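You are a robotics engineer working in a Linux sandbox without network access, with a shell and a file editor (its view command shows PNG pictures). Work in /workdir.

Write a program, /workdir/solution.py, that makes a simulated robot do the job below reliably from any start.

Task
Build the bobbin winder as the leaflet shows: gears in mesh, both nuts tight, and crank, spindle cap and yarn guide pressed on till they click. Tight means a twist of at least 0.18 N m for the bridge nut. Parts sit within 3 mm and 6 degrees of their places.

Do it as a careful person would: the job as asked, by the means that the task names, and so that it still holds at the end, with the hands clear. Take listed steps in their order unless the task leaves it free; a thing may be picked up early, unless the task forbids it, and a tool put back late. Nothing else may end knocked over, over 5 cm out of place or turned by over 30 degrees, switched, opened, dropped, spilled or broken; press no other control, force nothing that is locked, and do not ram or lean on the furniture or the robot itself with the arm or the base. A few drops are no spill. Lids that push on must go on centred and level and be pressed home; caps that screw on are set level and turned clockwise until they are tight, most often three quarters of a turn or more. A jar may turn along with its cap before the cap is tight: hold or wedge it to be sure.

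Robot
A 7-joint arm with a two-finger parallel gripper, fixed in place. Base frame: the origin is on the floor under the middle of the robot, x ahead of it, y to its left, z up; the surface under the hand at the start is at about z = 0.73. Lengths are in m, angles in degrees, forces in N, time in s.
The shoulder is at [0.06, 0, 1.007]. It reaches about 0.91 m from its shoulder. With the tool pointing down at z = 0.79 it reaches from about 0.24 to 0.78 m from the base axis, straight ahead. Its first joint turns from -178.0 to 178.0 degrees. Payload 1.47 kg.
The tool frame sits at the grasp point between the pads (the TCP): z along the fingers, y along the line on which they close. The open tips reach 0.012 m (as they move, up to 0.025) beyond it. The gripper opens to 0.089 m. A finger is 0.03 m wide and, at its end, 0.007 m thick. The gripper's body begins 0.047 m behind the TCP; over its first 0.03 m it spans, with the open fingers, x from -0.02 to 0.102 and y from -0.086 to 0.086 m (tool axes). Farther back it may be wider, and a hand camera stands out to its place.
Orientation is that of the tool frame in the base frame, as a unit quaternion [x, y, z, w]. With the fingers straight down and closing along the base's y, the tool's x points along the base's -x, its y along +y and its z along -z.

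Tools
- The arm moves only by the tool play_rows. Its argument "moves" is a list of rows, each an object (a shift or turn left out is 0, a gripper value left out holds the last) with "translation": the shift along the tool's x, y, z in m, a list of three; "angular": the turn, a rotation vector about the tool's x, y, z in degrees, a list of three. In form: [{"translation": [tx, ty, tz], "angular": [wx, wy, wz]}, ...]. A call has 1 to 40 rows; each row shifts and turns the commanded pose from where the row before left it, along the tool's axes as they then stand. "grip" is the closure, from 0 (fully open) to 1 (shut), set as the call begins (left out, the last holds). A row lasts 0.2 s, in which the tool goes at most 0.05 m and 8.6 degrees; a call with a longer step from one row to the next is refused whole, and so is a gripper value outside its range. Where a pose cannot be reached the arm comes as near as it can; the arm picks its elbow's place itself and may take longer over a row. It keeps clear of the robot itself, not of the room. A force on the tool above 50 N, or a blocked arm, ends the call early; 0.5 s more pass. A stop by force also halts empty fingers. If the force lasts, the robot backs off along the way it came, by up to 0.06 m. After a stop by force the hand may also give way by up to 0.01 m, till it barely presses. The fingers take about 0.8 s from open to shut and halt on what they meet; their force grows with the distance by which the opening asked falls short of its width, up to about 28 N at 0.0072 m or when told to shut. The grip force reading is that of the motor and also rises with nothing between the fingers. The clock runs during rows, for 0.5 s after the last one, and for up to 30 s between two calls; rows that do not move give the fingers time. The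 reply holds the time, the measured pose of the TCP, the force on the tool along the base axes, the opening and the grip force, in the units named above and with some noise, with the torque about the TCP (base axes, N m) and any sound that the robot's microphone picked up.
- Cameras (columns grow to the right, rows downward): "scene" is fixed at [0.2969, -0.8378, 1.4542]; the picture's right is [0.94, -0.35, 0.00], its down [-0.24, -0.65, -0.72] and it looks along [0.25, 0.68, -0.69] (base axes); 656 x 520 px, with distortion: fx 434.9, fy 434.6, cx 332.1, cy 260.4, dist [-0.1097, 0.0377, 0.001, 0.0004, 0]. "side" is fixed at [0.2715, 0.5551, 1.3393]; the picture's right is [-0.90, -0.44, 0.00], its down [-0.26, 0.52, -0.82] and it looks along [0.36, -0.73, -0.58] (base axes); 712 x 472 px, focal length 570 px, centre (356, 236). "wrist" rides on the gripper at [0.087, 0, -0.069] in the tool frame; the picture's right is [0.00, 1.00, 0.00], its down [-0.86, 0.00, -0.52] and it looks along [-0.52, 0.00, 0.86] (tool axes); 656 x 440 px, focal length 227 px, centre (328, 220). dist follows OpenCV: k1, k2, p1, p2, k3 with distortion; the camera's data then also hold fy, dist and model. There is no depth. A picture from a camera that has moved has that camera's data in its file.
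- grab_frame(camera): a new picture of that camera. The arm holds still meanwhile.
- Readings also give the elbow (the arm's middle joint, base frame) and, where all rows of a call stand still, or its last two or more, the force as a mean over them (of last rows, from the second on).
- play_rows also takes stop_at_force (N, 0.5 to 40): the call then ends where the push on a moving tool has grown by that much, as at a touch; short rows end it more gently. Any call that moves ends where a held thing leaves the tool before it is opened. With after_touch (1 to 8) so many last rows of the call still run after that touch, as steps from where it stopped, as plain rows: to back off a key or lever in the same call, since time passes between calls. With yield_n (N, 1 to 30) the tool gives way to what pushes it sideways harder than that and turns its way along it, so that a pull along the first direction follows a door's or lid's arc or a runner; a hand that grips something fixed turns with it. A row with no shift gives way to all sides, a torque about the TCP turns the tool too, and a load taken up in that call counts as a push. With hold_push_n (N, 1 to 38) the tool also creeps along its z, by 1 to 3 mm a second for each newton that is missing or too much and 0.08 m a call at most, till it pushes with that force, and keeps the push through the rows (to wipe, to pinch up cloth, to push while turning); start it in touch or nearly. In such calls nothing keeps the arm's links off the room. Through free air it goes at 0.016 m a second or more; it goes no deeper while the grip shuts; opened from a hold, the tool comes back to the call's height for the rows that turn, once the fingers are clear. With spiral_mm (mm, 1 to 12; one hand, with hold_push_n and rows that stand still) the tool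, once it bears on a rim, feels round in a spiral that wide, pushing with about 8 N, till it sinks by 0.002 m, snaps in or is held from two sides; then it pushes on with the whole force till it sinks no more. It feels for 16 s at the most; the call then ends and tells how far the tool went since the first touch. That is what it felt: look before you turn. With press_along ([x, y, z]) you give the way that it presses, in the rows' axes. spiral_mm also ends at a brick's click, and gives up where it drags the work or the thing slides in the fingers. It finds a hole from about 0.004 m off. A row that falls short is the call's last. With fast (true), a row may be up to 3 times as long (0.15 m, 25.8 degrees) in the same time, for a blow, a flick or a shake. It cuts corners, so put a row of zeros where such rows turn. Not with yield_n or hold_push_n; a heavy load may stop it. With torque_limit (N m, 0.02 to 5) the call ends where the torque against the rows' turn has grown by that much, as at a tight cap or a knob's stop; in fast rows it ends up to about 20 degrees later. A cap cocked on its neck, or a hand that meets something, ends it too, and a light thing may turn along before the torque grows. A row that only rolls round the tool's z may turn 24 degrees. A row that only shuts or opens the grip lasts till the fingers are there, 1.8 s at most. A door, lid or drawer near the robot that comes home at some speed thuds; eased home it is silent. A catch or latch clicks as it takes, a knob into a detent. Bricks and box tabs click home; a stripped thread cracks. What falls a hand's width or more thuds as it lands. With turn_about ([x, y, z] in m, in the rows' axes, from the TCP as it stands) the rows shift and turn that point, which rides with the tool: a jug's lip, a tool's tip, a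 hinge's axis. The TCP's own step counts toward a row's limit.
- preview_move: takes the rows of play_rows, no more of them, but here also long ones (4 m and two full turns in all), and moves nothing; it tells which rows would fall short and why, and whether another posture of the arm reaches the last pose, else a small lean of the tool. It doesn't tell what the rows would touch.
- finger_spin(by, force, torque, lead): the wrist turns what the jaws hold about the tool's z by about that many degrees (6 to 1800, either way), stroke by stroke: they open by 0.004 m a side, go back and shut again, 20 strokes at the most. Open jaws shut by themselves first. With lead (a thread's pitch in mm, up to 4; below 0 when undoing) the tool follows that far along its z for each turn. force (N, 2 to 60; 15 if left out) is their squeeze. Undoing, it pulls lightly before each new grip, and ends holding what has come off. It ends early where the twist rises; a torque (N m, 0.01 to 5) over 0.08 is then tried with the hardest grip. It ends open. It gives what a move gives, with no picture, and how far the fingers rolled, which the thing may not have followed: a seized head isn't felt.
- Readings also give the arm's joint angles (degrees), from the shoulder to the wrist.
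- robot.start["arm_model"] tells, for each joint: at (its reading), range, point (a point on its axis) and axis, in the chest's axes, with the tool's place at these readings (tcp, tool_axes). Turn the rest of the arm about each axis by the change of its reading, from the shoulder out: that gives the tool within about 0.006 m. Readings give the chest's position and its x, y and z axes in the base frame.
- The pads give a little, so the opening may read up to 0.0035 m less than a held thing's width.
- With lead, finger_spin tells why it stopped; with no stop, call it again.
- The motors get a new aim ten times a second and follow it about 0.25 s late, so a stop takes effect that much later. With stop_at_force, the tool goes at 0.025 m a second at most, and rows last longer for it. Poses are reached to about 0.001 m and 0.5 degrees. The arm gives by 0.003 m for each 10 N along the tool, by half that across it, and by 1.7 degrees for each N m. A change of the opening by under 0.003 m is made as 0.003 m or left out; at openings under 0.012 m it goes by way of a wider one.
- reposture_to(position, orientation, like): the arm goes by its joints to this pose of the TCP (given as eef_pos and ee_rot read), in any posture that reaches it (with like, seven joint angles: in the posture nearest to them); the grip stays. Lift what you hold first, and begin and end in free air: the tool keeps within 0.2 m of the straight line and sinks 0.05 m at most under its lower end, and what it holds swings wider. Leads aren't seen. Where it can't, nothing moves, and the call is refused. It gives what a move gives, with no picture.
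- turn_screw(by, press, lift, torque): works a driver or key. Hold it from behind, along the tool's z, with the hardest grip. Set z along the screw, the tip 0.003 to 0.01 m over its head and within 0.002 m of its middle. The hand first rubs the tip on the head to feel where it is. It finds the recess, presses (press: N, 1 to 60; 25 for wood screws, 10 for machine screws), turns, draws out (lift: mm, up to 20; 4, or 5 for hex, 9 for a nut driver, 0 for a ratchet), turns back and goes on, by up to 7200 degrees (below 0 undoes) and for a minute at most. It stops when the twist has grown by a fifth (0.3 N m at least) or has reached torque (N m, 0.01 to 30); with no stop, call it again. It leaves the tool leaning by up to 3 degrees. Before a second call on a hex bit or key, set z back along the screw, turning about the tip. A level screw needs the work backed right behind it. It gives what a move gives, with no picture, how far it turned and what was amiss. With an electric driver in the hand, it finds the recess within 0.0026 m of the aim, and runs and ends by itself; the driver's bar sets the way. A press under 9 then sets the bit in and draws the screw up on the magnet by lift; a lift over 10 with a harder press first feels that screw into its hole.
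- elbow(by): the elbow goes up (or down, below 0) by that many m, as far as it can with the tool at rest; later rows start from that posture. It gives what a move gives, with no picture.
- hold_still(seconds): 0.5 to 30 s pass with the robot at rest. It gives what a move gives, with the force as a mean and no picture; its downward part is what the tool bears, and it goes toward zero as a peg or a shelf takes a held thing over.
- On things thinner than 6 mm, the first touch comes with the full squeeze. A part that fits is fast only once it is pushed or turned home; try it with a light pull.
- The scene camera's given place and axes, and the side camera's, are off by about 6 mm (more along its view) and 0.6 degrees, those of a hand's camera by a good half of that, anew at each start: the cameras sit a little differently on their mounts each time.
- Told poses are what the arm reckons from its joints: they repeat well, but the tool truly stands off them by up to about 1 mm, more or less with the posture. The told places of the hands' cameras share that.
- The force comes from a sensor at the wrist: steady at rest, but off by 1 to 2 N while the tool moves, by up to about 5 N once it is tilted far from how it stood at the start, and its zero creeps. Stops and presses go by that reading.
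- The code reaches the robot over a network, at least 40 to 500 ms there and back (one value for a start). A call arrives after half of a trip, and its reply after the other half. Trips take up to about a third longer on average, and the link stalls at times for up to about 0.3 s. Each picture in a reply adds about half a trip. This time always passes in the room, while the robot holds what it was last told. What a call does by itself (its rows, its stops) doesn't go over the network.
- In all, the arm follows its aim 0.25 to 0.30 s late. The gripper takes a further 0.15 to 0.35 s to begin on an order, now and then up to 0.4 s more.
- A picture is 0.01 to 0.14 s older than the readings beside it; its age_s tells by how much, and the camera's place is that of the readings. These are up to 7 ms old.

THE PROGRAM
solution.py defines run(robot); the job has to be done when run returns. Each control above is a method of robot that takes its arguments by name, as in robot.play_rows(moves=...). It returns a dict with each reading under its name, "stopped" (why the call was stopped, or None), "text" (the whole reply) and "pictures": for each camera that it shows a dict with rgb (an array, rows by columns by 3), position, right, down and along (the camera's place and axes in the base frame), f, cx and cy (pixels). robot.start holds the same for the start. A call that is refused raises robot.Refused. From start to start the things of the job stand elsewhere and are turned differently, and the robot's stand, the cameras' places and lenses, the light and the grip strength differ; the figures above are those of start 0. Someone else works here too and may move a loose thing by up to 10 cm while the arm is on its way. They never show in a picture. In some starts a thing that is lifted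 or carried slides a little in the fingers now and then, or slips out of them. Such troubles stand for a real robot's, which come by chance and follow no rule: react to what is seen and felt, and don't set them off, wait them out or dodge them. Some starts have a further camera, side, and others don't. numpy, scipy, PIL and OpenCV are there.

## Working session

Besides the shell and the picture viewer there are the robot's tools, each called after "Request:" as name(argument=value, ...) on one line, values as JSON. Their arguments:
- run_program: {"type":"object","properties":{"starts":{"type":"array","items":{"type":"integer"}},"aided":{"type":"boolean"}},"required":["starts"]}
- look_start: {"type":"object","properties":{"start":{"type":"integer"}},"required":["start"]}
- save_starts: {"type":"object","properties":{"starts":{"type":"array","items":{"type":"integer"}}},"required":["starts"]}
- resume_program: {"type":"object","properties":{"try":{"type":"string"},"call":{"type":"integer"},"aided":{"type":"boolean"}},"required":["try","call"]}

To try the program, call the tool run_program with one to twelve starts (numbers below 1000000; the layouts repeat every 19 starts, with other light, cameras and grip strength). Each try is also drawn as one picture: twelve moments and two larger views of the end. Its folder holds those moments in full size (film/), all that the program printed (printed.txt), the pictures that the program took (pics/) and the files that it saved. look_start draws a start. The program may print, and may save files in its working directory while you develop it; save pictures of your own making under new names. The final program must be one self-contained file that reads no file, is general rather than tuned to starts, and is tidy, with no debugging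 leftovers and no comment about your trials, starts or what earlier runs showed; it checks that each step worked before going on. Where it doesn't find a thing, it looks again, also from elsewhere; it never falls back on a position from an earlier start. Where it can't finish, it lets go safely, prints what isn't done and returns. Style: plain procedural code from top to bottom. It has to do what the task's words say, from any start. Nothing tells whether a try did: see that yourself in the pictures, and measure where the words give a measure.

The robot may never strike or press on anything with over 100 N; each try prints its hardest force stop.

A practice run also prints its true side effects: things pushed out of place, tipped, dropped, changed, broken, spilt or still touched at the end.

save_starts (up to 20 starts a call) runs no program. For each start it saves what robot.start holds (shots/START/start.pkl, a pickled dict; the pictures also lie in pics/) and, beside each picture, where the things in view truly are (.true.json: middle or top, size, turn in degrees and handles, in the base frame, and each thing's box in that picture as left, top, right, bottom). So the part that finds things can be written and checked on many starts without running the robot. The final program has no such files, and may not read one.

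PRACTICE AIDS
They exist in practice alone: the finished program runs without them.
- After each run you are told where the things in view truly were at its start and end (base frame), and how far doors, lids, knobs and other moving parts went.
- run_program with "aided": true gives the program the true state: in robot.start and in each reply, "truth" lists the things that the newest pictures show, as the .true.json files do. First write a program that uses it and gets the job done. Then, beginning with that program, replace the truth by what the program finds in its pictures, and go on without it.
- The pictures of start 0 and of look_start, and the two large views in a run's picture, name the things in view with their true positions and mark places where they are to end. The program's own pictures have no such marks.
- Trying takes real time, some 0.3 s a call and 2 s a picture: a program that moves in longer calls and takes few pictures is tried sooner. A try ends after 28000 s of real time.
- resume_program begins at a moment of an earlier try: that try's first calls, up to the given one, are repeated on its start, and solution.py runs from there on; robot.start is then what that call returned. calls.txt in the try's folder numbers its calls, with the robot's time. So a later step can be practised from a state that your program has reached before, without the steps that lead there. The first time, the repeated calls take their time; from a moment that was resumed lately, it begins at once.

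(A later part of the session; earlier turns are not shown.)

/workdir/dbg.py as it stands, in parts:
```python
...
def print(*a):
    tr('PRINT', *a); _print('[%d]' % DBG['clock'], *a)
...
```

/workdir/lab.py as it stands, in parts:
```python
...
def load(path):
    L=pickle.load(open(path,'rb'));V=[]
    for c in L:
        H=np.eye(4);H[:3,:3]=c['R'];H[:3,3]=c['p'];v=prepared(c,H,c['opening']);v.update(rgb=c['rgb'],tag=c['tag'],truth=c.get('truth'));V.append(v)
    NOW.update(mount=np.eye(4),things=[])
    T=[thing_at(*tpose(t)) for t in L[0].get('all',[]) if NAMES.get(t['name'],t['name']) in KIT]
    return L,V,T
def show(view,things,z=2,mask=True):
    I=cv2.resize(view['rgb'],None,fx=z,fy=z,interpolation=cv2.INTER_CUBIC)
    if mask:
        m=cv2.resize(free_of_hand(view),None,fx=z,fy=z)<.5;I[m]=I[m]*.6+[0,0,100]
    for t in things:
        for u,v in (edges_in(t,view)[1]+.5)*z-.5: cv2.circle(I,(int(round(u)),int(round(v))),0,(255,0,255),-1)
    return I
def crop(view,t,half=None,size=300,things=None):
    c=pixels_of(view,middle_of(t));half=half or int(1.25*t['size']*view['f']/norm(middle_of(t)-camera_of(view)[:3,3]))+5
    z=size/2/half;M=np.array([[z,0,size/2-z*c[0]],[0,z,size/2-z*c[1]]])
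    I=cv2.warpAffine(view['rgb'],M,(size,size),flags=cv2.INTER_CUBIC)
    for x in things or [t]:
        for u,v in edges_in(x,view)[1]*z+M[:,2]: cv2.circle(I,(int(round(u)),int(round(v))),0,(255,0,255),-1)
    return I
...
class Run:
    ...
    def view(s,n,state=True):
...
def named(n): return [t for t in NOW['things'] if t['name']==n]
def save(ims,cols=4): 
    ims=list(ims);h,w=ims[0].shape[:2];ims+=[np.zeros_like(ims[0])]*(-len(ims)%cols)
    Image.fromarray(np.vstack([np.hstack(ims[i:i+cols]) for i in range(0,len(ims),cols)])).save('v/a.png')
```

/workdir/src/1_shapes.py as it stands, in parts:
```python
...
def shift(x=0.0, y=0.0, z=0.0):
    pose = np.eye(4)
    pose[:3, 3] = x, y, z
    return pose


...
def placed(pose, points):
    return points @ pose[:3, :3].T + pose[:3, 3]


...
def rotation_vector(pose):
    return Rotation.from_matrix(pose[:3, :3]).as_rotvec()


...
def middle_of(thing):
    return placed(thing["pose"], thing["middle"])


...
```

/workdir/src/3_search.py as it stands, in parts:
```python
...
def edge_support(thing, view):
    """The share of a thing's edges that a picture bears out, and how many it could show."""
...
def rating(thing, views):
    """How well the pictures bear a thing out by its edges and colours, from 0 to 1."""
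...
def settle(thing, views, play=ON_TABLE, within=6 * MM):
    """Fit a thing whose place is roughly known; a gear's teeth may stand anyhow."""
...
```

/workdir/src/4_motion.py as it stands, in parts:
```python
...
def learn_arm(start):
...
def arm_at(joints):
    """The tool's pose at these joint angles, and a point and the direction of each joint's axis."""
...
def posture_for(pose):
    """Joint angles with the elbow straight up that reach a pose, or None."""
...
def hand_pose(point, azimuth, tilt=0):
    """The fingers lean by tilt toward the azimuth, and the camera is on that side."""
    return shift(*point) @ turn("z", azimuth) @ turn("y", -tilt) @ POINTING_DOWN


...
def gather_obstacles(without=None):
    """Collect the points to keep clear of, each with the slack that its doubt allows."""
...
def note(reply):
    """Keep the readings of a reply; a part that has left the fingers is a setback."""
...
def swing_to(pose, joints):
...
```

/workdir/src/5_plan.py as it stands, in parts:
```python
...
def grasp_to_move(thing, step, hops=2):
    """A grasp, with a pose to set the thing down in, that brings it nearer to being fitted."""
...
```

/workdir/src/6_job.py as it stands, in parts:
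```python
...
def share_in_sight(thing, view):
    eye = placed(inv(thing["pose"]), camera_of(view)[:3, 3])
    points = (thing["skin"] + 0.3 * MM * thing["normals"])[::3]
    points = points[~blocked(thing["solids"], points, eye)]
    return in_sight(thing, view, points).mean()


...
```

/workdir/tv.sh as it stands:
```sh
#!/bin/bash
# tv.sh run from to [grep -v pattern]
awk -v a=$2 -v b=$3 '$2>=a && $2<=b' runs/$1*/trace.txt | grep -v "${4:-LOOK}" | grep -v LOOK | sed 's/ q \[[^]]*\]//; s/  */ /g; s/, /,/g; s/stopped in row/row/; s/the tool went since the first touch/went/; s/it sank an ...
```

```bash
cd /workdir && for x in "22 103 118" "23 1742 1757" "24 596 609"; do set -- $x; W=170 ./tv.sh 019_start$1 $2 $3 | tail -9; grep -A40 "slipped" runs/019_start$1/trace.txt | grep -m1 "xxx"; awk -v a=$3 '$2>=a' runs/019_start$1/trace.txt | grep -m1 SEARCH; echo; done
```

```text
 50 110.6 FEEL_WAY -> short 0.2 (1s)
 51 112.1 . play 1 grip=1.0 p [0.3977,0.0839,0.7809] F [0.0,0.4,0.0] Tz 0.01 o 0.0181 g 27.7 
 52 112.1 MARKS_IN_HAND -> double gear n 102 miss 0.89 err [-0.4 -0.1 -0.5] tilt 0 (0s)
 53 114.3 . play 5 p [0.3977,0.0843,0.8105] F [0.0,0.2,-0.5] Tz -0.01 o 0.0181 g 27.9 
 53 114.3 THREAD_ON 
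 54 115.7 . play 1 p [0.397,0.0841,0.8415] F [0.6,0.1,-0.1] Tz -0.02 o 0.0181 g 28.2 
 55 117.2 . repo 0 p [0.4789,0.0603,0.8489] F [-1.3,-1.0,0.3] Tz -0.02 o 0.0 g 22.5 stopped: the held thing left the tool
 55 117.2 PRINT Beginning again: the double gear slipped out of the fingers.
 55 117.2 GET_CLEAR 
  99  180.4     SEARCH -> double gear 0.67 [0.4585 0.0801 0.7485] (3s)

 947 1749.1 FEEL_WAY -> short 0.5 (1s)
 948 1751.2 . play 1 grip=1.0 p [0.759,-0.4388,0.7583] F [0.3,0.0,0.6] Tz 0.01 o 0.0315 g 27.2 
 949 1751.2 MARKS_IN_HAND -> tension disc n 87 miss 0.74 err [-1.9 -0.8 0.5] tilt 0 (0s)
 950 1752.9 . play 4 p [0.7591,-0.4386,0.7876] F [0.2,-0.1,0.5] Tz 0.01 o 0.0315 g 27.9 
 950 1752.9 SET_DOWN 
 951 1754.4 . play 2 p [0.7594,-0.4393,0.8636] F [-0.1,-0.5,0.5] Tz 0.05 o 0.0315 g 27.8 
 952 1756.1 . repo 0 p [0.7272,-0.4639,0.8469] F [0.7,-1.5,-0.9] Tz 0.1 o 0.0 g 22.3 heard: thud / stopped: the held thing left the tool
 952 1756.1 PRINT Beginning again: the tension disc slipped out of the fingers.
 952 1756.1 GET_CLEAR 
 987 1805.0     SEARCH -> tension disc 0.78 [ 0.7713 -0.4943  0.7345] (0s)

 300 601.3 IS_THERE -> bobbin True 0.62 err [0.3 2. 0. ] tilt 0 (0s)
 300 601.3 IS_THERE -> tension disc True 0.60 err [-0.3 -0.4 0.5] tilt 0 (0s)
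 301 604.7 . play 11 stop_a=4 p [0.5307,-0.2458,0.7566] F [-0.2,0.7,-0.1] Tz 0.01 o 0.04 g 0.1 
 301 604.7 FEEL_WAY -> short -0.6 (1s)
 302 606.3 . play 1 grip=1.0 p [0.5307,-0.2457,0.7567] F [-0.2,0.7,0.3] Tz 0.0 o 0.026 g 28.2 
 303 606.3 MARKS_IN_HAND -> nut n 61 miss 0.44 err [-0.2 0.3 0. ] tilt 0 (0s)
 304 608.5 . play 5 p [0.5306,-0.2457,0.7874] F [-0.3,0.4,0.0] Tz 0.0 o 0.0 g 23.0 row 5: the held thing left the tool
 304 608.5 PRINT Beginning again: the nut slipped out of the fingers.
 304 608.5 GET_CLEAR 
 348  672.2     SEARCH -> nut 0.88 [ 0.5236 -0.2414  0.736 ] (1s)
```

```bash
cd /workdir && awk '$2>=1090 && $2<=1240' runs/019_start24/trace.txt | grep -v LOOK | sed 's/  */ /g; s/, /,/g; s/ F \[[^]]*\] Tz [-0-9.]*//; s/ g [0-9.]*//' | grep -v "^ 6[2-6][0-9] .* \. " | cut -c1-150 | tail -62
```

```text
 588 1116.0 . repo 0 p [0.5038,-0.2909,0.7854] o 0.0636 q [-34,22,0,125,23,22,-55] 
 589 1117.5 . play 3 p [0.5037,-0.2907,0.7855] o 0.0636 q [-34,22,0,126,23,21,-54] 
 590 1117.5 SLIDE_IN_HAND -> crank none err [-0.8 0.1 1. ] tilt 90 (1s)
 591 1120.6 . play 4 p [0.5039,-0.2909,0.7662] o 0.0636 q [-35,25,2,125,25,19,-57] 
 592 1123.5 . play 12 stop_a=3 p [0.5037,-0.2911,0.7559] o 0.0636 q [-36,26,2,125,25,18,-57] stopped in row 10: touch
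 592 1123.5 FEEL_WAY -> short 3.3 (2s)
 592 1123.5 LET_GO 
 593 1125.0 . play 1 grip=0.18 p [0.5031,-0.2905,0.7556] o 0.0728 q [-36,26,2,125,25,18,-57] 
 594 1127.2 . play 7 p [0.4882,-0.2912,0.8136] o 0.0728 q [-35,16,-1,128,22,25,-54] 
 594 1127.2 CHOOSE_PART -> (array([ 0.5053,-0.2908,0.7411]),'az 179 tilt -34',0.079,array([ 0.4856,-0.29 ])) (0s)
 595 1128.6 . play 1 p [0.4883,-0.2915,0.8299] o 0.0728 q [-35,14,-1,128,20,28,-53] 
 596 1130.0 . play 1 grip=0.11 p [0.4885,-0.2918,0.8301] o 0.0788 q [-35,14,-1,128,20,28,-53] 
 597 1133.4 . repo 0 p [0.4479,-0.2905,0.8296] o 0.0788 q [-35,8,-4,139,79,22,69] 
 598 1134.8 . play 3 p [0.448,-0.2905,0.8295] o 0.0788 q [-35,8,-4,139,79,22,69] 
 599 1134.8 IS_THERE -> crank True 0.62 err [1. 1.6 0.1] tilt 90 (0s)
 599 1134.8 IS_THERE -> tension weight True 0.67 err [1.5 2. 0. ] tilt 0 (0s)
 600 1137.3 . play 6 p [0.4806,-0.2888,0.7854] o 0.0788 q [-37,19,2,131,89,18,61] 
 601 1138.8 . play 3 p [0.4805,-0.2891,0.7843] o 0.0788 q [-37,19,2,131,92,18,59] 
 602 1138.8 IS_THERE -> crank True 0.66 err [1.6 0.9 0.1] tilt 90 (0s)
 602 1138.8 IS_THERE -> tension weight True 0.71 err [1.4 2.1 0. ] tilt 0 (0s)
 603 1140.6 . play 3 p [0.4806,-0.2892,0.7854] o 0.0788 q [-37,19,1,131,89,19,61] 
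 604 1142.0 . play 3 p [0.4804,-0.2906,0.7844] o 0.0788 q [-37,19,1,131,90,20,59] 
 605 1145.1 . play 11 stop_a=4 p [0.5014,-0.2892,0.756] o 0.0788 q [-36,26,2,126,96,18,55] 
 605 1145.1 FEEL_WAY -> short -0.4 (2s)
 606 1147.3 . play 1 grip=1.0 p [0.5013,-0.2891,0.7561] o 0.0636 q [-36,26,2,126,95,18,55] 
 607 1147.3 MARKS_IN_HAND -> crank n 104 miss 0.87 err [0.6 0.9 0.1] tilt 89 (0s)
 608 1149.5 . play 4 p [0.5017,-0.2893,0.7862] o 0.0636 q [-35,21,2,128,87,18,64] 
 608 1149.5 SET_DOWN 
 609 1150.9 . play 2 p [0.5014,-0.2897,0.8312] o 0.0636 q [-34,14,0,131,75,19,76] 
 609 1150.9 PRINT Beginning again: the arm refused a move (it found no way there; nothing moved).
 609 1150.9 GET_CLEAR 
 610 1152.8 . play 4 p [0.5015,-0.2896,0.8312] o 0.0636 q [-34,14,0,131,75,19,76] 
 610 1152.8 SET_DOWN 
 611 1154.8 . play 2 p [0.5012,-0.2895,0.8761] o 0.0636 q [-32,7,-3,133,63,22,89] 
 612 1158.6 . repo 0 p [0.546,-0.2428,0.8769] o 0.0636 q [-18,45,-1,68,-18,97,-31] 
 613 1160.4 . play 5 p [0.545,-0.2424,0.785] o 0.0636 q [-18,51,-1,73,-18,87,-28] 
 614 1160.4 SLIDE_IN_HAND -> crank none err [-0.1 0.3 1. ] tilt 89 (1s)
 615 1163.1 . play 4 p [0.5458,-0.2434,0.7663] o 0.0636 q [-18,53,-1,72,-18,86,-27] 
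 616 1164.6 . play 3 p [0.5454,-0.2427,0.7662] o 0.0636 q [-18,53,-1,72,-18,85,-27] 
 617 1167.3 . play 11 stop_a=3 p [0.5457,-0.243,0.7566] o 0.0636 q [-18,54,-1,72,-18,84,-27] stopped in row 10: touch
 617 1167.3 FEEL_WAY -> short 3.5 (2s)
 617 1167.3 LET_GO 
 618 1168.8 . play 1 grip=0.18 p [0.5456,-0.243,0.7566] o 0.0728 q [-18,54,-1,72,-18,84,-27] 
 619 1171.1 . play 7 p [0.5784,-0.2342,0.8058] o 0.0728 q [-16,57,-1,58,-17,95,-29] 
 619 1171.1 CHOOSE_PART -> (array([ 0.5405,-0.2442,0.7411]),'az 14 tilt -35',0.079,array([ 0.5251,-0.27 ])) (0s)
 624 1176.7 IS_THERE -> crank True 0.61 err [-0.4 -1. 0.1] tilt 90 (0s)
 624 1176.7 IS_THERE -> bobbin True 0.68 err [0.2 1.1 0. ] tilt 0 (0s)
 624 1176.7 IS_THERE -> tension weight True 0.56 err [-3.2 1. 0. ] tilt 0 (0s)
 627 1180.7 IS_THERE -> crank True 0.72 err [-1.1 -1. 0.1] tilt 90 (0s)
 627 1180.7 IS_THERE -> tension disc False 0.08 err [ 2.7 -1.2 0.5] tilt 0 (0s)
 627 1180.7 IS_THERE -> tension weight True 0.58 err [-3. 1.3 0. ] tilt 0 (0s)
 627 1180.7 TAKE_STOCK ['tension disc']
 656 1219.8 IS_THERE -> crank True 0.58 err [0.3 0.4 0.1] tilt 90 (0s)
 656 1219.8 IS_THERE -> yarn guide True 0.72 err [0.1 0.1 0.5] tilt 89 (0s)
 656 1219.8 IS_THERE -> bobbin True 0.80 err [-0.1 1.1 0. ] tilt 0 (0s)
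 656 1219.8 IS_THERE -> drive collar True 0.79 err [-0.3 0.1 0. ] tilt 0 (0s)
 656 1219.8 IS_THERE -> tension weight True 0.64 err [ 0.7 -0.1 0. ] tilt 0 (0s)
 656 1219.8 IS_THERE -> spindle cap True 0.77 err [-0.8 0.3 0. ] tilt 0 (0s)
 668 1238.5 SEARCH -> tension disc 0.85 [ 0.518 -0.0942 0.7345] (1s)
 668 1238.5 TAKE_STOCK -> ([],[2.1,1.7,-2.1,0.2,-0.3,0.2]) (37s)
 668 1238.5 PRINT Beginning again: something is no longer where it was.
 668 1238.5 GET_CLEAR 
```

```bash
cd /workdir && cat > t5.py <<'EOF'
from lab import *
R=Run('019_start24')
v=R.view(627)
t=named('tension disc')[0];print(share_in_sight(t,v),middle_of(t),[ (x['name'],x['centre']) for x in v['truth'] if 'disc' in x['name']])
save([show(v,NOW['things'],1.5)],1)
# replan the crank
v=R.view(602);c=named('crank')[0]
gather_obstacles(c);g=grasp_to_move(c,STEPS[8])
h=g['down']@g['tool'];print(h[:3,3],posture_for(h),posture_for(shift(z=.075)@h))
EOF
export OMP_NUM_THREADS=1 OPENBLAS_NUM_THREADS=1; python t5.py; grep -n "reposture" runs/019_start24/calls.txt | sed -n '$p' | cut -c1-300;  for s in 19 21 23; do grep -B3 -A22 "refused a move" runs/019_start$s/trace.txt | grep -E "repo|refused|CHOOSE" | sed 's/  */ /g; s/, /,/g; s/ F \[[^]]*\] Tz [-0-9.]*//; s/ g [0-9.]*//' | cut -c1-130; done
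```

```text
1.0 [ 0.5186 -0.0938  0.7345] [('tension disc', [0.518, -0.094, 0.734])]
[ 0.4824 -0.2655  0.7556] [-37.6709  43.0007   0.     146.9127 -10.8092 -64.725   -2.2509] [-38.4264  24.9764   0.     153.7651 -12.9073 -53.777    0.3578]
969:969 1695.7 s reposture_to
 554 952.9 PRINT Beginning again: the arm refused a move (it found no way there; nothing moved).
 556 956.3 . repo 0 p [0.3841,-0.4023,0.8962] o 0.064 q [-43,40,-1,74,-15,98,-26] 
 562 966.3 CHOOSE_PART -> (array([ 0.3786,-0.4005,0.7411]),'az -15 tilt -35',0.079,array([ 0.3472,-0.41 ])) (0s)
 565 969.6 . repo 0 p [0.4338,-0.4157,0.8294] o 0.0788 q [-40,56,-2,57,-14,100,-24] 
 611 1080.6 PRINT Beginning again: the arm refused a move (it found no way there; nothing moved).
 613 1084.7 . repo 0 p [0.4217,0.3436,0.8954] o 0.0637 q [43,41,1,70,-1,104,0] 
 619 1094.8 CHOOSE_PART -> (array([0.4164,0.339 ,0.7411]),'az 44 tilt -35',0.079,array([0.3868,0.33 ])) (0s)
 622 1098.3 . repo 0 p [0.4574,0.3795,0.8299] o 0.0789 q [43,60,2,48,-2,107,0] 
 750 1373.8 PRINT Beginning again: the arm refused a move (it found no way there; nothing moved).
 752 1378.6 . repo 0 p [0.4655,-0.3813,0.8312] o 0.0638 q [-36,51,1,65,-20,94,-30] 
 758 1389.4 CHOOSE_PART -> (array([ 0.4596,-0.3817,0.7411]),'az 0 tilt 0',0.079,array([ 0.4066,-0.39 ])) (1s)
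 761 1395.2 . repo 0 p [0.4571,-0.3817,0.8466] o 0.0787 q [-44,23,0,107,0,50,-44] 
```

View /workdir/v/a.png

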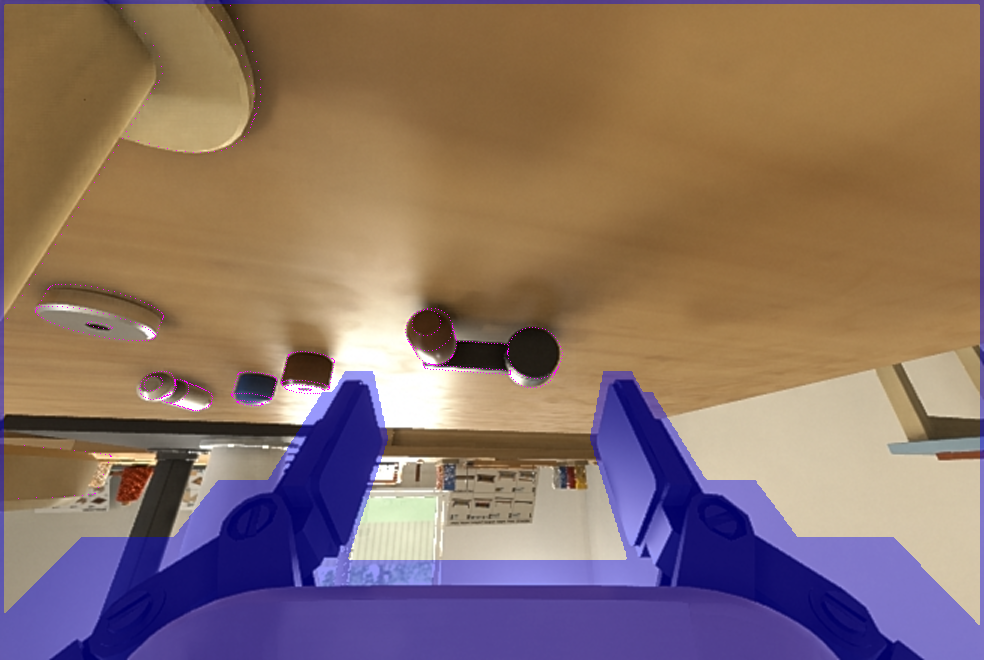

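```bash
cd /workdir && cat > t5.py <<'EOF'
from lab import *
R=Run('019_start24')
v=R.view(627)
t=named('tension disc')[0];print(edge_support(t,v))
I=[crop(v,t,half=55,size=400,things=[dict(t,pose=shift(z=9))])]
a=np.array([-34,14,0,131,75,19,76.]);b=np.array([-38.4,25,0,153.8,-12.9,-53.8,0.4])
for s in np.linspace(0,1,6): print(arm_at(a+s*(b-a))[0][:3,3])
print(NOW['arm']['range'].tolist())
R=Run('019_start23')
for n in sorted(R.byn):
    if 1000<n<1030:
        v=R.view(n);t=named('tension disc')
        if t and len(I)<4 and n in (sorted(k for k in R.byn if 1000<k<1030))[-3:]: I.append(crop(v,t[0],size=400,things=[dict(t[0],pose=shift(z=9))]));print(n)
save(I,4)
EOF
export OMP_NUM_THREADS=1 OPENBLAS_NUM_THREADS=1; python t5.py
```

```text
(np.float64(0.3649244514977285), 128)
[ 0.5023 -0.2882  0.8299]
[ 0.4499 -0.3298  0.8013]
[ 0.4282 -0.3584  0.7978]
[ 0.4361 -0.3609  0.8057]
[ 0.4603 -0.3294  0.8165]
[ 0.4823 -0.2651  0.8303]
[[-175.0, 175.0], [-116.0, 118.0], [-175.0, 175.0], [-3.0, 181.0], [-175.0, 175.0], [-95.0, 178.0], [-175.0, 175.0]]
1017
1022
1027
```

View /workdir/v/a.png

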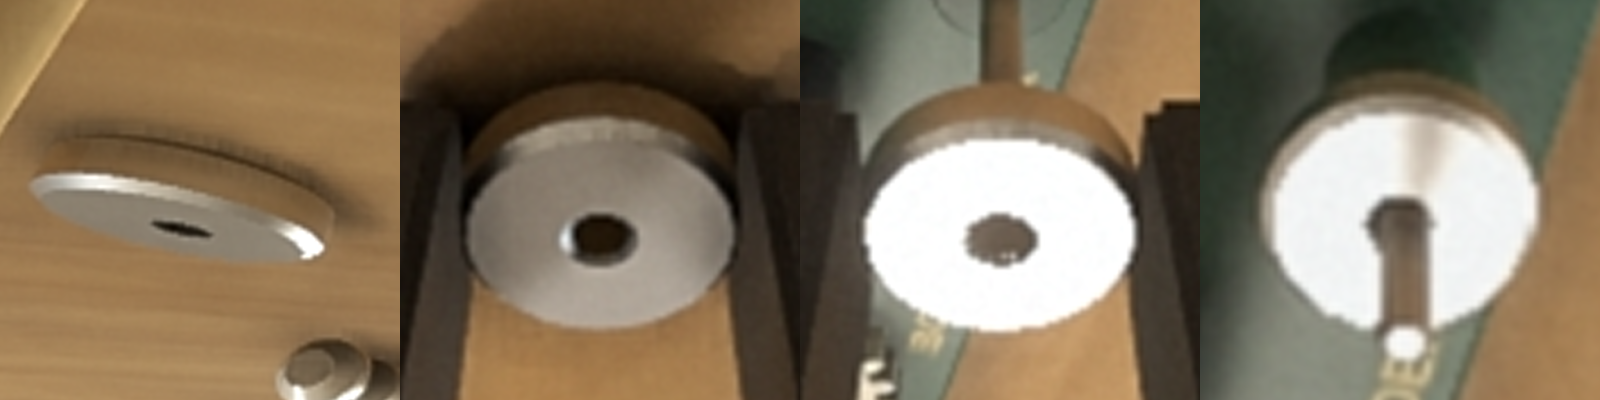

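```bash
cd /workdir && cat src/*.py > solution.py && cat >> solution.py <<'EOF'

def run(robot):
    NOW.update(robot=robot, things=[], held=None, clicked=False, grip=None)
    learn_arm(robot.start); note(robot.start)
    def go(pose, tag):
        j = posture_for(pose)
        if j is None: print(tag, 'no IK'); return
        try:
            swing_to(pose, j); print(tag, 'ok', j.round().astype(int).tolist(), NOW['joints'].round().astype(int).tolist())
        except Setback as s:
            way = inv(NOW['hand']) @ pose
            r = robot.preview_move(moves=[{"translation": way[:3,3].tolist(), "angular": np.degrees(rotation_vector(way)).tolist()}])
            print(tag, j.round().astype(int).tolist(), s, '|', r['text'][:300].replace('\n',' / '))
    home = hand_pose([0.5, 0, 1.0], 0, 0)
    for tilt in (35, 45, 55, 65):
        go(home, 'home') if tilt==35 else None
        go(hand_pose([0.55, 0, 1.0], 0, tilt), 'tilt %d' % tilt)
    go(home, 'home')
    go(hand_pose([0.55, 0, 1.0], 0, 55), 'direct')
    go(hand_pose([0.55, 0, 1.0], 215, -35), 'pick')
    go(hand_pose([0.55, 0, 1.0], -10, 55), 'down')
    go(hand_pose([0.55, 0, 1.0], 180, -35), 'pick')
    go(hand_pose([0.55, 0, 1.0], -10, 55), 'down')
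EOF
grep -h "refused\|reposture" runs/019_start24/calls.txt | sed -n 1,2p; sed -n 607,612p runs/019_start24/calls.txt | cut -c1-200
```

```text
2 5.0 s reposture_to
5 8.5 s reposture_to
607 1147.5 s grab_frame
608 1149.5 s play_rows
609 1150.9 s play_rows
610 1152.8 s play_rows
611 1154.8 s play_rows
612 1158.6 s reposture_to
```

Request:
run_program(starts=[24])

```text
start 24: the program ran to its end; ended at 24 s after 10 calls; force stops 0; side effects: none; picture: runs/021_start24/film.png
truly, at the start (base frame, m): spindle gear middle [0.468, 0.402, 0.8], turned -175.0 degrees; double gear middle [0.689, 0.347, 0.748], turned -155.0 degrees; large gear middle [0.427, 0.156, 0.768], turned -108.0 degrees; spacer middle [0.719, 0.191, 0.749], turned -50.0 degrees; spacer middle [0.713, 0.474, 0.749], turned -90.0 degrees; bridge middle [0.683, 0.038, 0.735], turned 87.0 degrees; drive collar middle [0.461, 0.035, 0.736], turned 7.0 degrees; wooden bobbin middle [0.632, -0.162, 0.763], turned -7.0 degrees; tension disc middle [0.518, -0.094, 0.734], turned -63.0 degrees; tension weight middle [0.47, -0.159, 0.739], turned -156.0 degrees; bridge nut middle [0.531, -0.246, 0.736], turned -28.0 degrees; bridge nut middle [0.7, -0.209, 0.736], turned 25.0 degrees; crank middle [0.733, -0.286, 0.741], turned -145.0 degrees; spindle cap middle [0.42, -0.117, 0.739], turned -35.0 degrees; yarn guide middle [0.387, -0.06, 0.738], turned -95.0 degrees; winder base middle [0.563, 0.11, 0.766], turned -90.0 degrees
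truly, at the end (base frame, m): spindle gear middle [0.468, 0.402, 0.8], turned -175.0 degrees; double gear middle [0.689, 0.347, 0.748], turned -155.0 degrees; large gear middle [0.427, 0.156, 0.768], turned -108.0 degrees; spacer middle [0.719, 0.191, 0.749], turned -50.0 degrees; spacer middle [0.713, 0.474, 0.749], turned -90.0 degrees; bridge middle [0.683, 0.038, 0.735], turned 87.0 degrees; drive collar middle [0.461, 0.035, 0.736], turned 7.0 degrees; wooden bobbin middle [0.632, -0.162, 0.763], turned -7.0 degrees; tension disc middle [0.518, -0.094, 0.734], turned -63.0 degrees; tension weight middle [0.47, -0.159, 0.739], turned -156.0 degrees; bridge nut middle [0.531, -0.246, 0.736], turned -28.0 degrees; bridge nut middle [0.7, -0.209, 0.736], turned 25.0 degrees; crank middle [0.733, -0.286, 0.741], turned -145.0 degrees; spindle cap middle [0.42, -0.117, 0.739], turned -35.0 degrees; yarn guide middle [0.387, -0.06, 0.738], turned -95.0 degrees; winder base middle [0.563, 0.11, 0.766], turned -90.0 degrees
home ok [0, -7, 0, 119, 0, 68, 0] [3, -7, -3, 119, 0, 68, 0]
tilt 35 ok [0, -17, 0, 144, 0, 18, 0] [3, -17, -3, 144, -2, 18, 1]
tilt 45 ok [0, -18, 0, 152, 0, 1, 0] [1, -18, -2, 151, -3, 2, 2]
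tilt 55 ok [0, -15, 0, 158, 0, -17, 0] [-1, -15, 0, 158, -3, -18, 2]
tilt 65 ok [0, -8, 0, 161, 0, -38, 0] [-2, -9, 2, 161, -1, -38, 1]
home ok [0, -7, 0, 119, 0, 68, 0] [4, -7, -4, 119, -1, 68, 1]
direct ok [0, -15, 0, 158, 0, -17, 0] [0, -15, 0, 158, 0, -17, 0]
pick ok [-6, -13, 0, 135, 39, 37, 111] [-7, -13, 0, 135, 40, 37, 111]
down ok [-7, -15, 0, 141, -111, 3, 113] [-5, -15, -2, 141, -110, 3, 112]
pick no IK
down ok [-7, -15, 0, 141, -111, 3, 113] [-5, -15, -2, 141, -110, 3, 112]
```

```bash
cd /workdir && python - <<'EOF'
s=open('solution.py').read()
i=s.index("    home = hand_pose([0.5, 0, 1.0]")
s=s[:i]+'''    P=[0.4823,-0.2651,0.84]
    home = hand_pose([0.48,-0.27,0.9], -30, 0)
    go(home,'home')
    for tilt in (25, 35, 45, 50, 55):
        go(hand_pose(P, -29, tilt), 'tilt %d' % tilt)
    go(home, 'home')
    go(hand_pose(P, -29, 55), 'direct')
    go(home, 'home')
    go(hand_pose([0.5014,-0.2897,0.84], 179, -35), 'pick')
    go(hand_pose(P, -15, 55), 'down')
'''
open('solution.py','w').write(s)
EOF
```

```text
(no output)
```

Request:
run_program(starts=[24], aided=true)

```text
start 24: the program ran to its end; ended at 29 s after 11 calls; force stops 0; side effects: none; picture: runs/022_start24/film.png
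truly, at the start (base frame, m): spindle gear middle [0.468, 0.402, 0.8], turned -175.0 degrees; double gear middle [0.689, 0.347, 0.748], turned -155.0 degrees; large gear middle [0.427, 0.156, 0.768], turned -108.0 degrees; spacer middle [0.719, 0.191, 0.749], turned -50.0 degrees; spacer middle [0.713, 0.474, 0.749], turned -90.0 degrees; bridge middle [0.683, 0.038, 0.735], turned 87.0 degrees; drive collar middle [0.461, 0.035, 0.736], turned 7.0 degrees; wooden bobbin middle [0.632, -0.162, 0.763], turned -7.0 degrees; tension disc middle [0.518, -0.094, 0.734], turned -63.0 degrees; tension weight middle [0.47, -0.159, 0.739], turned -156.0 degrees; bridge nut middle [0.531, -0.246, 0.736], turned -28.0 degrees; bridge nut middle [0.7, -0.209, 0.736], turned 25.0 degrees; crank middle [0.733, -0.286, 0.741], turned -145.0 degrees; spindle cap middle [0.42, -0.117, 0.739], turned -35.0 degrees; yarn guide middle [0.387, -0.06, 0.738], turned -95.0 degrees; winder base middle [0.563, 0.11, 0.766], turned -90.0 degrees
truly, at the end (base frame, m): spindle gear middle [0.468, 0.402, 0.8], turned -175.0 degrees; double gear middle [0.689, 0.347, 0.748], turned -155.0 degrees; large gear middle [0.427, 0.156, 0.768], turned -108.0 degrees; spacer middle [0.719, 0.191, 0.749], turned -50.0 degrees; spacer middle [0.713, 0.474, 0.749], turned -90.0 degrees; bridge middle [0.683, 0.038, 0.735], turned 87.0 degrees; drive collar middle [0.461, 0.035, 0.736], turned 7.0 degrees; wooden bobbin middle [0.632, -0.162, 0.763], turned -7.0 degrees; tension disc middle [0.518, -0.094, 0.734], turned -63.0 degrees; tension weight middle [0.47, -0.159, 0.739], turned -156.0 degrees; bridge nut middle [0.531, -0.246, 0.736], turned -28.0 degrees; bridge nut middle [0.7, -0.209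, 0.736], turned 25.0 degrees; crank middle [0.733, -0.286, 0.741], turned -145.0 degrees; spindle cap middle [0.42, -0.117, 0.739], turned -35.0 degrees; yarn guide middle [0.387, -0.06, 0.738], turned -95.0 degrees; winder base middle [0.563, 0.11, 0.766], turned -90.0 degrees
home ok [-33, 10, 0, 117, 0, 54, -3] [-31, 10, -2, 116, 0, 54, -3]
tilt 25 ok [-31, 7, 0, 143, 10, 5, -12] [-32, 7, 1, 143, 10, 5, -11]
tilt 35 ok [-38, 9, 0, 149, -22, -14, 14] [-40, 9, 4, 149, -16, -14, 9]
tilt 45 ok [-35, 14, 0, 154, -8, -33, 3] [-35, 14, 0, 154, -9, -33, 3]
tilt 50 ok [-35, 18, 0, 155, -7, -43, 1] [-35, 18, -1, 155, -7, -42, 1]
tilt 55 ok [-35, 22, 0, 155, -6, -52, 0] [-35, 22, -1, 155, -7, -52, 1]
home ok [-33, 10, 0, 117, 0, 54, -3] [-36, 10, 3, 117, -1, 54, -2]
direct ok [-35, 22, 0, 155, -6, -52, 0] [-34, 23, -2, 155, -7, -53, 1]
home ok [-33, 10, 0, 117, 0, 54, -3] [-33, 10, 0, 117, 0, 54, -3]
pick ok [-34, 12, 0, 132, 73, 19, 79] [-33, 12, -2, 132, 74, 19, 78]
down ok [-35, 8, 0, 141, 141, 27, -157] [-32, 8, -3, 141, 142, 27, -156]
```

```bash
cd /workdir && python - <<'EOF'
s=open('solution.py').read()
i=s.index("    P=[0.4823")
s=s[:i]+'''    def goj(j, tag):
        j=np.array(j,float);pose=arm_at(j)[0]
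        try:
            swing_to(pose, j); print(tag, 'ok', j.round().astype(int).tolist(), NOW['joints'].round().astype(int).tolist())
        except Setback as s: print(tag, j.round().astype(int).tolist(), s)
    go(hand_pose([0.48,-0.27,0.9], -30, 0),'home')
    a=np.array([-34,14,0,131,75,19,76.]);b=np.array([-38.4,25,0,153.8,-12.9,-53.8,0.4])
    goj(a,'a');goj(b,'b');goj(a,'a')
    for s in (.33,.66,1): goj(a+s*(b-a),'part')
'''
open('solution.py','w').write(s)
EOF
for s in 19 21 23; do grep -A75 "refused a move" runs/019_start$s/trace.txt | grep -E "repo|SET_DOWN|CHOOSE" | sed 's/  */ /g; s/, /,/g; s/ F \[[^]]*\] Tz [-0-9.]*//; s/ g [0-9.]*//' | cut -c1-130 | sed -n 3,7p;  grep -B1 "refused a move" runs/019_start$s/trace.txt | head -1 | sed 's/  */ /g; s/, /,/g; s/ F \[[^]]*\] Tz [-0-9.]*//; s/ g [0-9.]*//'; grep -B22 "refused a move" runs/019_start$s/trace.txt | grep CHOOSE; done
```

```text
 562 966.3 CHOOSE_PART -> (array([ 0.3786,-0.4005,0.7411]),'az -15 tilt -35',0.079,array([ 0.3472,-0.41 ])) (0s)
 565 969.6 . repo 0 p [0.4338,-0.4157,0.8294] o 0.0788 q [-40,56,-2,57,-14,100,-24] 
 576 983.4 SET_DOWN 
 578 988.6 . repo 0 p [0.3565,-0.3875,0.8964] o 0.064 q [-47,7,-2,160,8,-42,-2] 
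 585 999.9 CHOOSE_PART -> (array([ 0.3648,-0.399 ,0.75 ]),'az 29 tilt 0',0.038,False) (0s)
 554 952.9 . play 3 p [0.3646,-0.3844,0.8965] o 0.064 q [-37,24,-3,100,-27,80,-43] 
 539  933.9   CHOOSE_PART -> (array([ 0.3606, -0.385 ,  0.7411]), 'az 14 tilt -35', 0.079, array([ 0.3472, -0.39  ])) (0s)
 619 1094.8 CHOOSE_PART -> (array([0.4164,0.339 ,0.7411]),'az 44 tilt -35',0.079,array([0.3868,0.33 ])) (0s)
 622 1098.3 . repo 0 p [0.4574,0.3795,0.8299] o 0.0789 q [43,60,2,48,-2,107,0] 
 633 1112.2 SET_DOWN 
 635 1117.8 . repo 0 p [0.3613,0.3334,0.8958] o 0.0637 q [42,2,5,167,-3,-44,0] 
 642 1129.1 CHOOSE_PART -> (array([0.372 ,0.3446,0.75 ]),'az 135 tilt 0',0.038,False) (0s)
 611 1080.6 . play 3 p [0.3541,0.2925,0.8955] o 0.0639 q [60,2,2,130,-38,65,-52] 
 596 1060.4   CHOOSE_PART -> (array([0.3582, 0.2895, 0.7411]), 'az 134 tilt -35', 0.079, array([0.367, 0.31 ])) (0s)
 758 1389.4 CHOOSE_PART -> (array([ 0.4596,-0.3817,0.7411]),'az 0 tilt 0',0.079,array([ 0.4066,-0.39 ])) (1s)
 761 1395.2 . repo 0 p [0.4571,-0.3817,0.8466] o 0.0787 q [-44,23,0,107,0,50,-44] 
 770 1407.1 SET_DOWN 
 771 1410.6 . repo 0 p [0.4155,-0.4155,0.7869] o 0.0635 q [-50,28,1,110,0,41,71] 
 778 1422.2 CHOOSE_PART -> (array([ 0.4148,-0.4172,0.7411]),'az 60 tilt 54',0.079,array([ 0.4065,-0.41 ])) (1s)
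 750 1373.8 . play 2 p [0.4313,-0.4425,0.8305] o 0.0638 q [-61,44,-1,79,30,79,47] 
```

Request:
run_program(starts=[24], aided=true)

```text
start 24: the program ran to its end; ended at 17 s after 7 calls; force stops 0; side effects: none; picture: runs/023_start24/film.png
truly, at the start (base frame, m): spindle gear middle [0.468, 0.402, 0.8], turned -175.0 degrees; double gear middle [0.689, 0.347, 0.748], turned -155.0 degrees; large gear middle [0.427, 0.156, 0.768], turned -108.0 degrees; spacer middle [0.719, 0.191, 0.749], turned -50.0 degrees; spacer middle [0.713, 0.474, 0.749], turned -90.0 degrees; bridge middle [0.683, 0.038, 0.735], turned 87.0 degrees; drive collar middle [0.461, 0.035, 0.736], turned 7.0 degrees; wooden bobbin middle [0.632, -0.162, 0.763], turned -7.0 degrees; tension disc middle [0.518, -0.094, 0.734], turned -63.0 degrees; tension weight middle [0.47, -0.159, 0.739], turned -156.0 degrees; bridge nut middle [0.531, -0.246, 0.736], turned -28.0 degrees; bridge nut middle [0.7, -0.209, 0.736], turned 25.0 degrees; crank middle [0.733, -0.286, 0.741], turned -145.0 degrees; spindle cap middle [0.42, -0.117, 0.739], turned -35.0 degrees; yarn guide middle [0.387, -0.06, 0.738], turned -95.0 degrees; winder base middle [0.563, 0.11, 0.766], turned -90.0 degrees
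truly, at the end (base frame, m): spindle gear middle [0.468, 0.402, 0.8], turned -175.0 degrees; double gear middle [0.689, 0.347, 0.748], turned -155.0 degrees; large gear middle [0.427, 0.156, 0.768], turned -108.0 degrees; spacer middle [0.719, 0.191, 0.749], turned -50.0 degrees; spacer middle [0.713, 0.474, 0.749], turned -90.0 degrees; bridge middle [0.683, 0.038, 0.735], turned 87.0 degrees; drive collar middle [0.461, 0.035, 0.736], turned 7.0 degrees; wooden bobbin middle [0.632, -0.162, 0.763], turned -7.0 degrees; tension disc middle [0.518, -0.094, 0.734], turned -63.0 degrees; tension weight middle [0.47, -0.159, 0.739], turned -156.0 degrees; bridge nut middle [0.531, -0.246, 0.736], turned -28.0 degrees; bridge nut middle [0.7, -0.209, 0.736], turned 25.0 degrees; crank middle [0.733, -0.286, 0.741], turned -145.0 degrees; spindle cap middle [0.42, -0.117, 0.739], turned -35.0 degrees; yarn guide middle [0.387, -0.06, 0.738], turned -95.0 degrees; winder base middle [0.563, 0.11, 0.766], turned -90.0 degrees
home ok [-33, 10, 0, 117, 0, 54, -3] [-28, 10, -6, 117, 1, 54, -4]
a ok [-34, 14, 0, 131, 75, 19, 76] [-33, 14, -1, 131, 76, 19, 75]
b ok [-38, 25, 0, 154, -13, -54, 0] [-38, 25, -1, 154, -13, -54, 1]
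a ok [-34, 14, 0, 131, 75, 19, 76] [-34, 14, 0, 131, 75, 19, 76]
part ok [-35, 18, 0, 139, 46, -5, 51] [-36, 18, 0, 138, 48, -5, 49]
part ok [-37, 21, 0, 146, 17, -29, 26] [-36, 21, -1, 146, 16, -29, 26]
part ok [-38, 25, 0, 154, -13, -54, 0] [-36, 25, -2, 154, -13, -54, 1]
```

```bash
cd /workdir && cat > t6.py <<'EOF'
from lab import *
import re
for s in (19,20,21,22,23,24):
    R=Run('019_start%d'%s);out=[]
    for l in open(R.d+'/trace.txt'):
        if 'SLIDE_IN_HAND' in l or 'SITS_AT' in l:
            n=int(l.split()[0]);v=R.view(n);b=NOW['base']
            if norm(middle_of(b)[:2]-v['hand'][:2,3])>.17 or v['hand'][2,3]<.795: continue
            T=[t for t in v['truth'] if t['name']=='winder base']
            if not T: continue
            before=b['pose'];settle(b,[v],(3,3,0,0,0,1));ch=b['pose']@inv(before);p=v['hand'][:3,3]
            d=(placed(ch,p)-p)[:2]*1e3
            out.append('%s%.0f,%.0f/%.2f'%('' if 'SLIDE' in l else '*',d[0],d[1],rating(b,[v])))
    print(s,((before[:2,3]-T[0]['centre'][:2])*1e3).round(1),' '.join(out).replace('-0,','0,').replace('-0/','0/').replace('/0.','/.'))
EOF
export OMP_NUM_THREADS=1 OPENBLAS_NUM_THREADS=1; time python t6.py
```

```text
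19 [0.2 0.6] 0,0/.62 *0,-1/.63 0,0/.65 *0,0/.65 -1,-1/.56 *0,0/.59 0,-1/.36 *0,0/.33 1,0/.55 *1,0/.50 -1,6/.00 *1,1/.57 0,0/.63 *0,0/.59 0,0/.55 *0,0/.59 1,5/.43 *1,-1/.51 0,-1/.63 *0,-1/.64 1,-1/.61 *0,-1/.65 0,0/.65 *0,-1/.65 0,1/.39 *0,1/.45 0,0/.62 -1,0/.59 *-1,0/.60
20 [-0.2  0.4] 0,0/.64 *0,0/.64 0,0/.68 *1,0/.68 0,0/.60 0,0/.56 *0,0/.59 0,0/.49 *0,-1/.56 0,0/.55 *1,1/.50 4,6/.00 *0,0/.59 1,0/.55 *1,0/.58 0,0/.56 *0,0/.60 0,0/.48 *0,1/.58 0,0/.67 *1,0/.67 1,0/.66 *1,0/.66 1,0/.66 *0,0/.68 0,0/.53 *0,0/.56 1,-1/.62
21 [-0.8 -1.7] 0,0/.69 *0,0/.71 0,0/.74 *0,0/.74 0,0/.67 *1,0/.68 -1,-1/.52 *-1,-1/.58 0,0/.67 *0,0/.62 -5,0/.00 *-1,0/.67 -1,0/.65 *-1,1/.62 -1,2/.60 *-1,2/.65 1,6/.55 *1,2/.61 2,2/.71 *2,2/.71 2,2/.73 *2,2/.72 2,2/.71 *2,2/.75 2,2/.61 *2,2/.66 2,3/.48 *2,3/.56 2,2/.70 *0,2/.61
22 [0.  0.2] 0,0/.65 *0,-1/.69 1,0/.72 *1,0/.73 1,0/.64 *1,-1/.63 0,-1/.49 *0,-1/.56 0,0/.63 *0,-1/.59 -2,-6/.00 *0,0/.65 1,0/.60 *1,0/.58
23 [ 1.  -0.2] 0,0/.67 *0,0/.69 0,0/.75 *0,0/.74 -1,0/.61 *0,0/.63 -1,-1/.51 *-1,-1/.59 0,0/.62 *-1,0/.57 -2,-6/.00 *0,1/.62 0,0/.62 *-1,-2/.61 0,1/.58 *-1,1/.63 0,6/.53 *0,0/.59 0,0/.74 *-1,0/.74 0,-1/.73 *0,-1/.73 0,-1/.73 *0,-1/.73 0,2/.47 *0,2/.46 -1,-1/.68 -1,0/.68 *-1,0/.67
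24 [-0.2  0.4] 0,0/.71 *0,0/.73 1,0/.72 *0,0/.72 -1,0/.64 *0,0/.65 0,0/.50 *0,-1/.54 1,0/.58 *0,0/.56 -2,0/.00 *0,0/.62 0,0/.63 *0,0/.66 0,-1/.50 *1,0/.58
real	0m12.638s
user	0m11.753s
sys	0m0.382s
```

```bash
cd /workdir && cat > mover.py <<'EOF'
import pickle,sys,glob,numpy as np
for d in sorted(glob.glob('runs/'+sys.argv[1]+'*')):
    L=pickle.load(open(d+'/log.pkl','rb'));last={};held=set();prev=None
    for v in L['views']:
        for t in v['truth']:
            c=np.array(t['centre']);k=t['name']
            if k in('spacer','bridge nut'):
                ks=[x for x in last if x.startswith(k)]
                same=[x for x in ks if np.linalg.norm(last[x][0]-c)<.003]
                k=same[0] if same else k+str(len(ks))
                if not same and len(ks)>=2 and c[2]<.752 and not v['held']: print(d[5:],'new place',k,c,'n',v['n'],'hand',v['hand'][:3,3].round(2))
            if k in last and np.linalg.norm(c-last[k][0])>.008 and c[2]<last[k][0][2]+.003 and last[k][0][2]<.81 and not v['held'] and np.linalg.norm(last[k][2][:2]-last[k][0][:2])>=0 and not last[k][3]:
                print(d[5:],k,last[k][0],'->',c,'calls',last[k][1],v['n'],'hand',last[k][2].round(2),v['hand'][:3,3].round(2))
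            last[k]=(c,v['n'],v['hand'][:3,3],bool(v['held']))
EOF
python mover.py 019_ | cut -c1-170
```

```text
019_start19 spool spindle [0.613 0.34  0.786] -> [0.683 0.34  0.786] calls 25 65 hand [0.63 0.27 0.98] [0.82 0.11 0.93]
019_start20 locking pin [0.546 0.453 0.758] -> [0.546 0.507 0.758] calls 25 28 hand [0.63 0.26 0.98] [0.47 0.48 0.98]
019_start20 locking pin [0.546 0.507 0.758] -> [0.546 0.453 0.758] calls 28 47 hand [0.47 0.48 0.98] [0.27 0.32 0.98]
019_start20 new place bridge nut6 [ 0.468 -0.191  0.736] n 364 hand [ 0.47 -0.19  0.85]
019_start21 crank [ 0.447 -0.013  0.741] -> [0.396 0.017 0.741] calls 534 537 hand [ 0.44 -0.04  0.85] [ 0.44 -0.04  0.79]
019_start22 locking pin [0.496 0.503 0.758] -> [0.496 0.557 0.758] calls 63 87 hand [0.27 0.32 0.98] [0.39 0.54 0.98]
019_start22 locking pin [0.496 0.557 0.758] -> [0.496 0.503 0.758] calls 87 127 hand [0.39 0.54 0.98] [0.42 0.39 0.94]
019_start22 spool spindle [0.613 0.54  0.786] -> [0.683 0.54  0.786] calls 84 200 hand [0.58 0.35 0.98] [0.68 0.33 0.86]
019_start22 new place spacer5 [0.368 0.471 0.749] n 221 hand [0.37 0.47 0.87]
019_start22 new place bridge nut2 [ 0.564 -0.266  0.736] n 271 hand [ 0.52 -0.23  0.79]
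019_start23 spool spindle [0.613 0.34  0.786] -> [0.683 0.34  0.786] calls 25 44 hand [0.63 0.27 0.98] [0.66 0.06 0.87]
019_start23 spool spindle [0.683 0.34  0.786] -> [0.613 0.34  0.786] calls 163 166 hand [0.68 0.1  0.98] [0.58 0.35 0.98]
019_start23 new place bridge nut6 [ 0.41  -0.27   0.736] n 340 hand [ 0.41 -0.27  0.85]
019_start24 spool spindle [0.613 0.64  0.786] -> [0.683 0.64  0.786] calls 44 47 hand [0.62 0.4  0.83] [0.66 0.37 0.8 ]
019_start24 new place spacer5 [0.409 0.43  0.749] n 175 hand [0.41 0.43 0.87]
019_start24 new place bridge nut5 [ 0.524 -0.242  0.736] n 312 hand [0.27 0.32 0.98]
```

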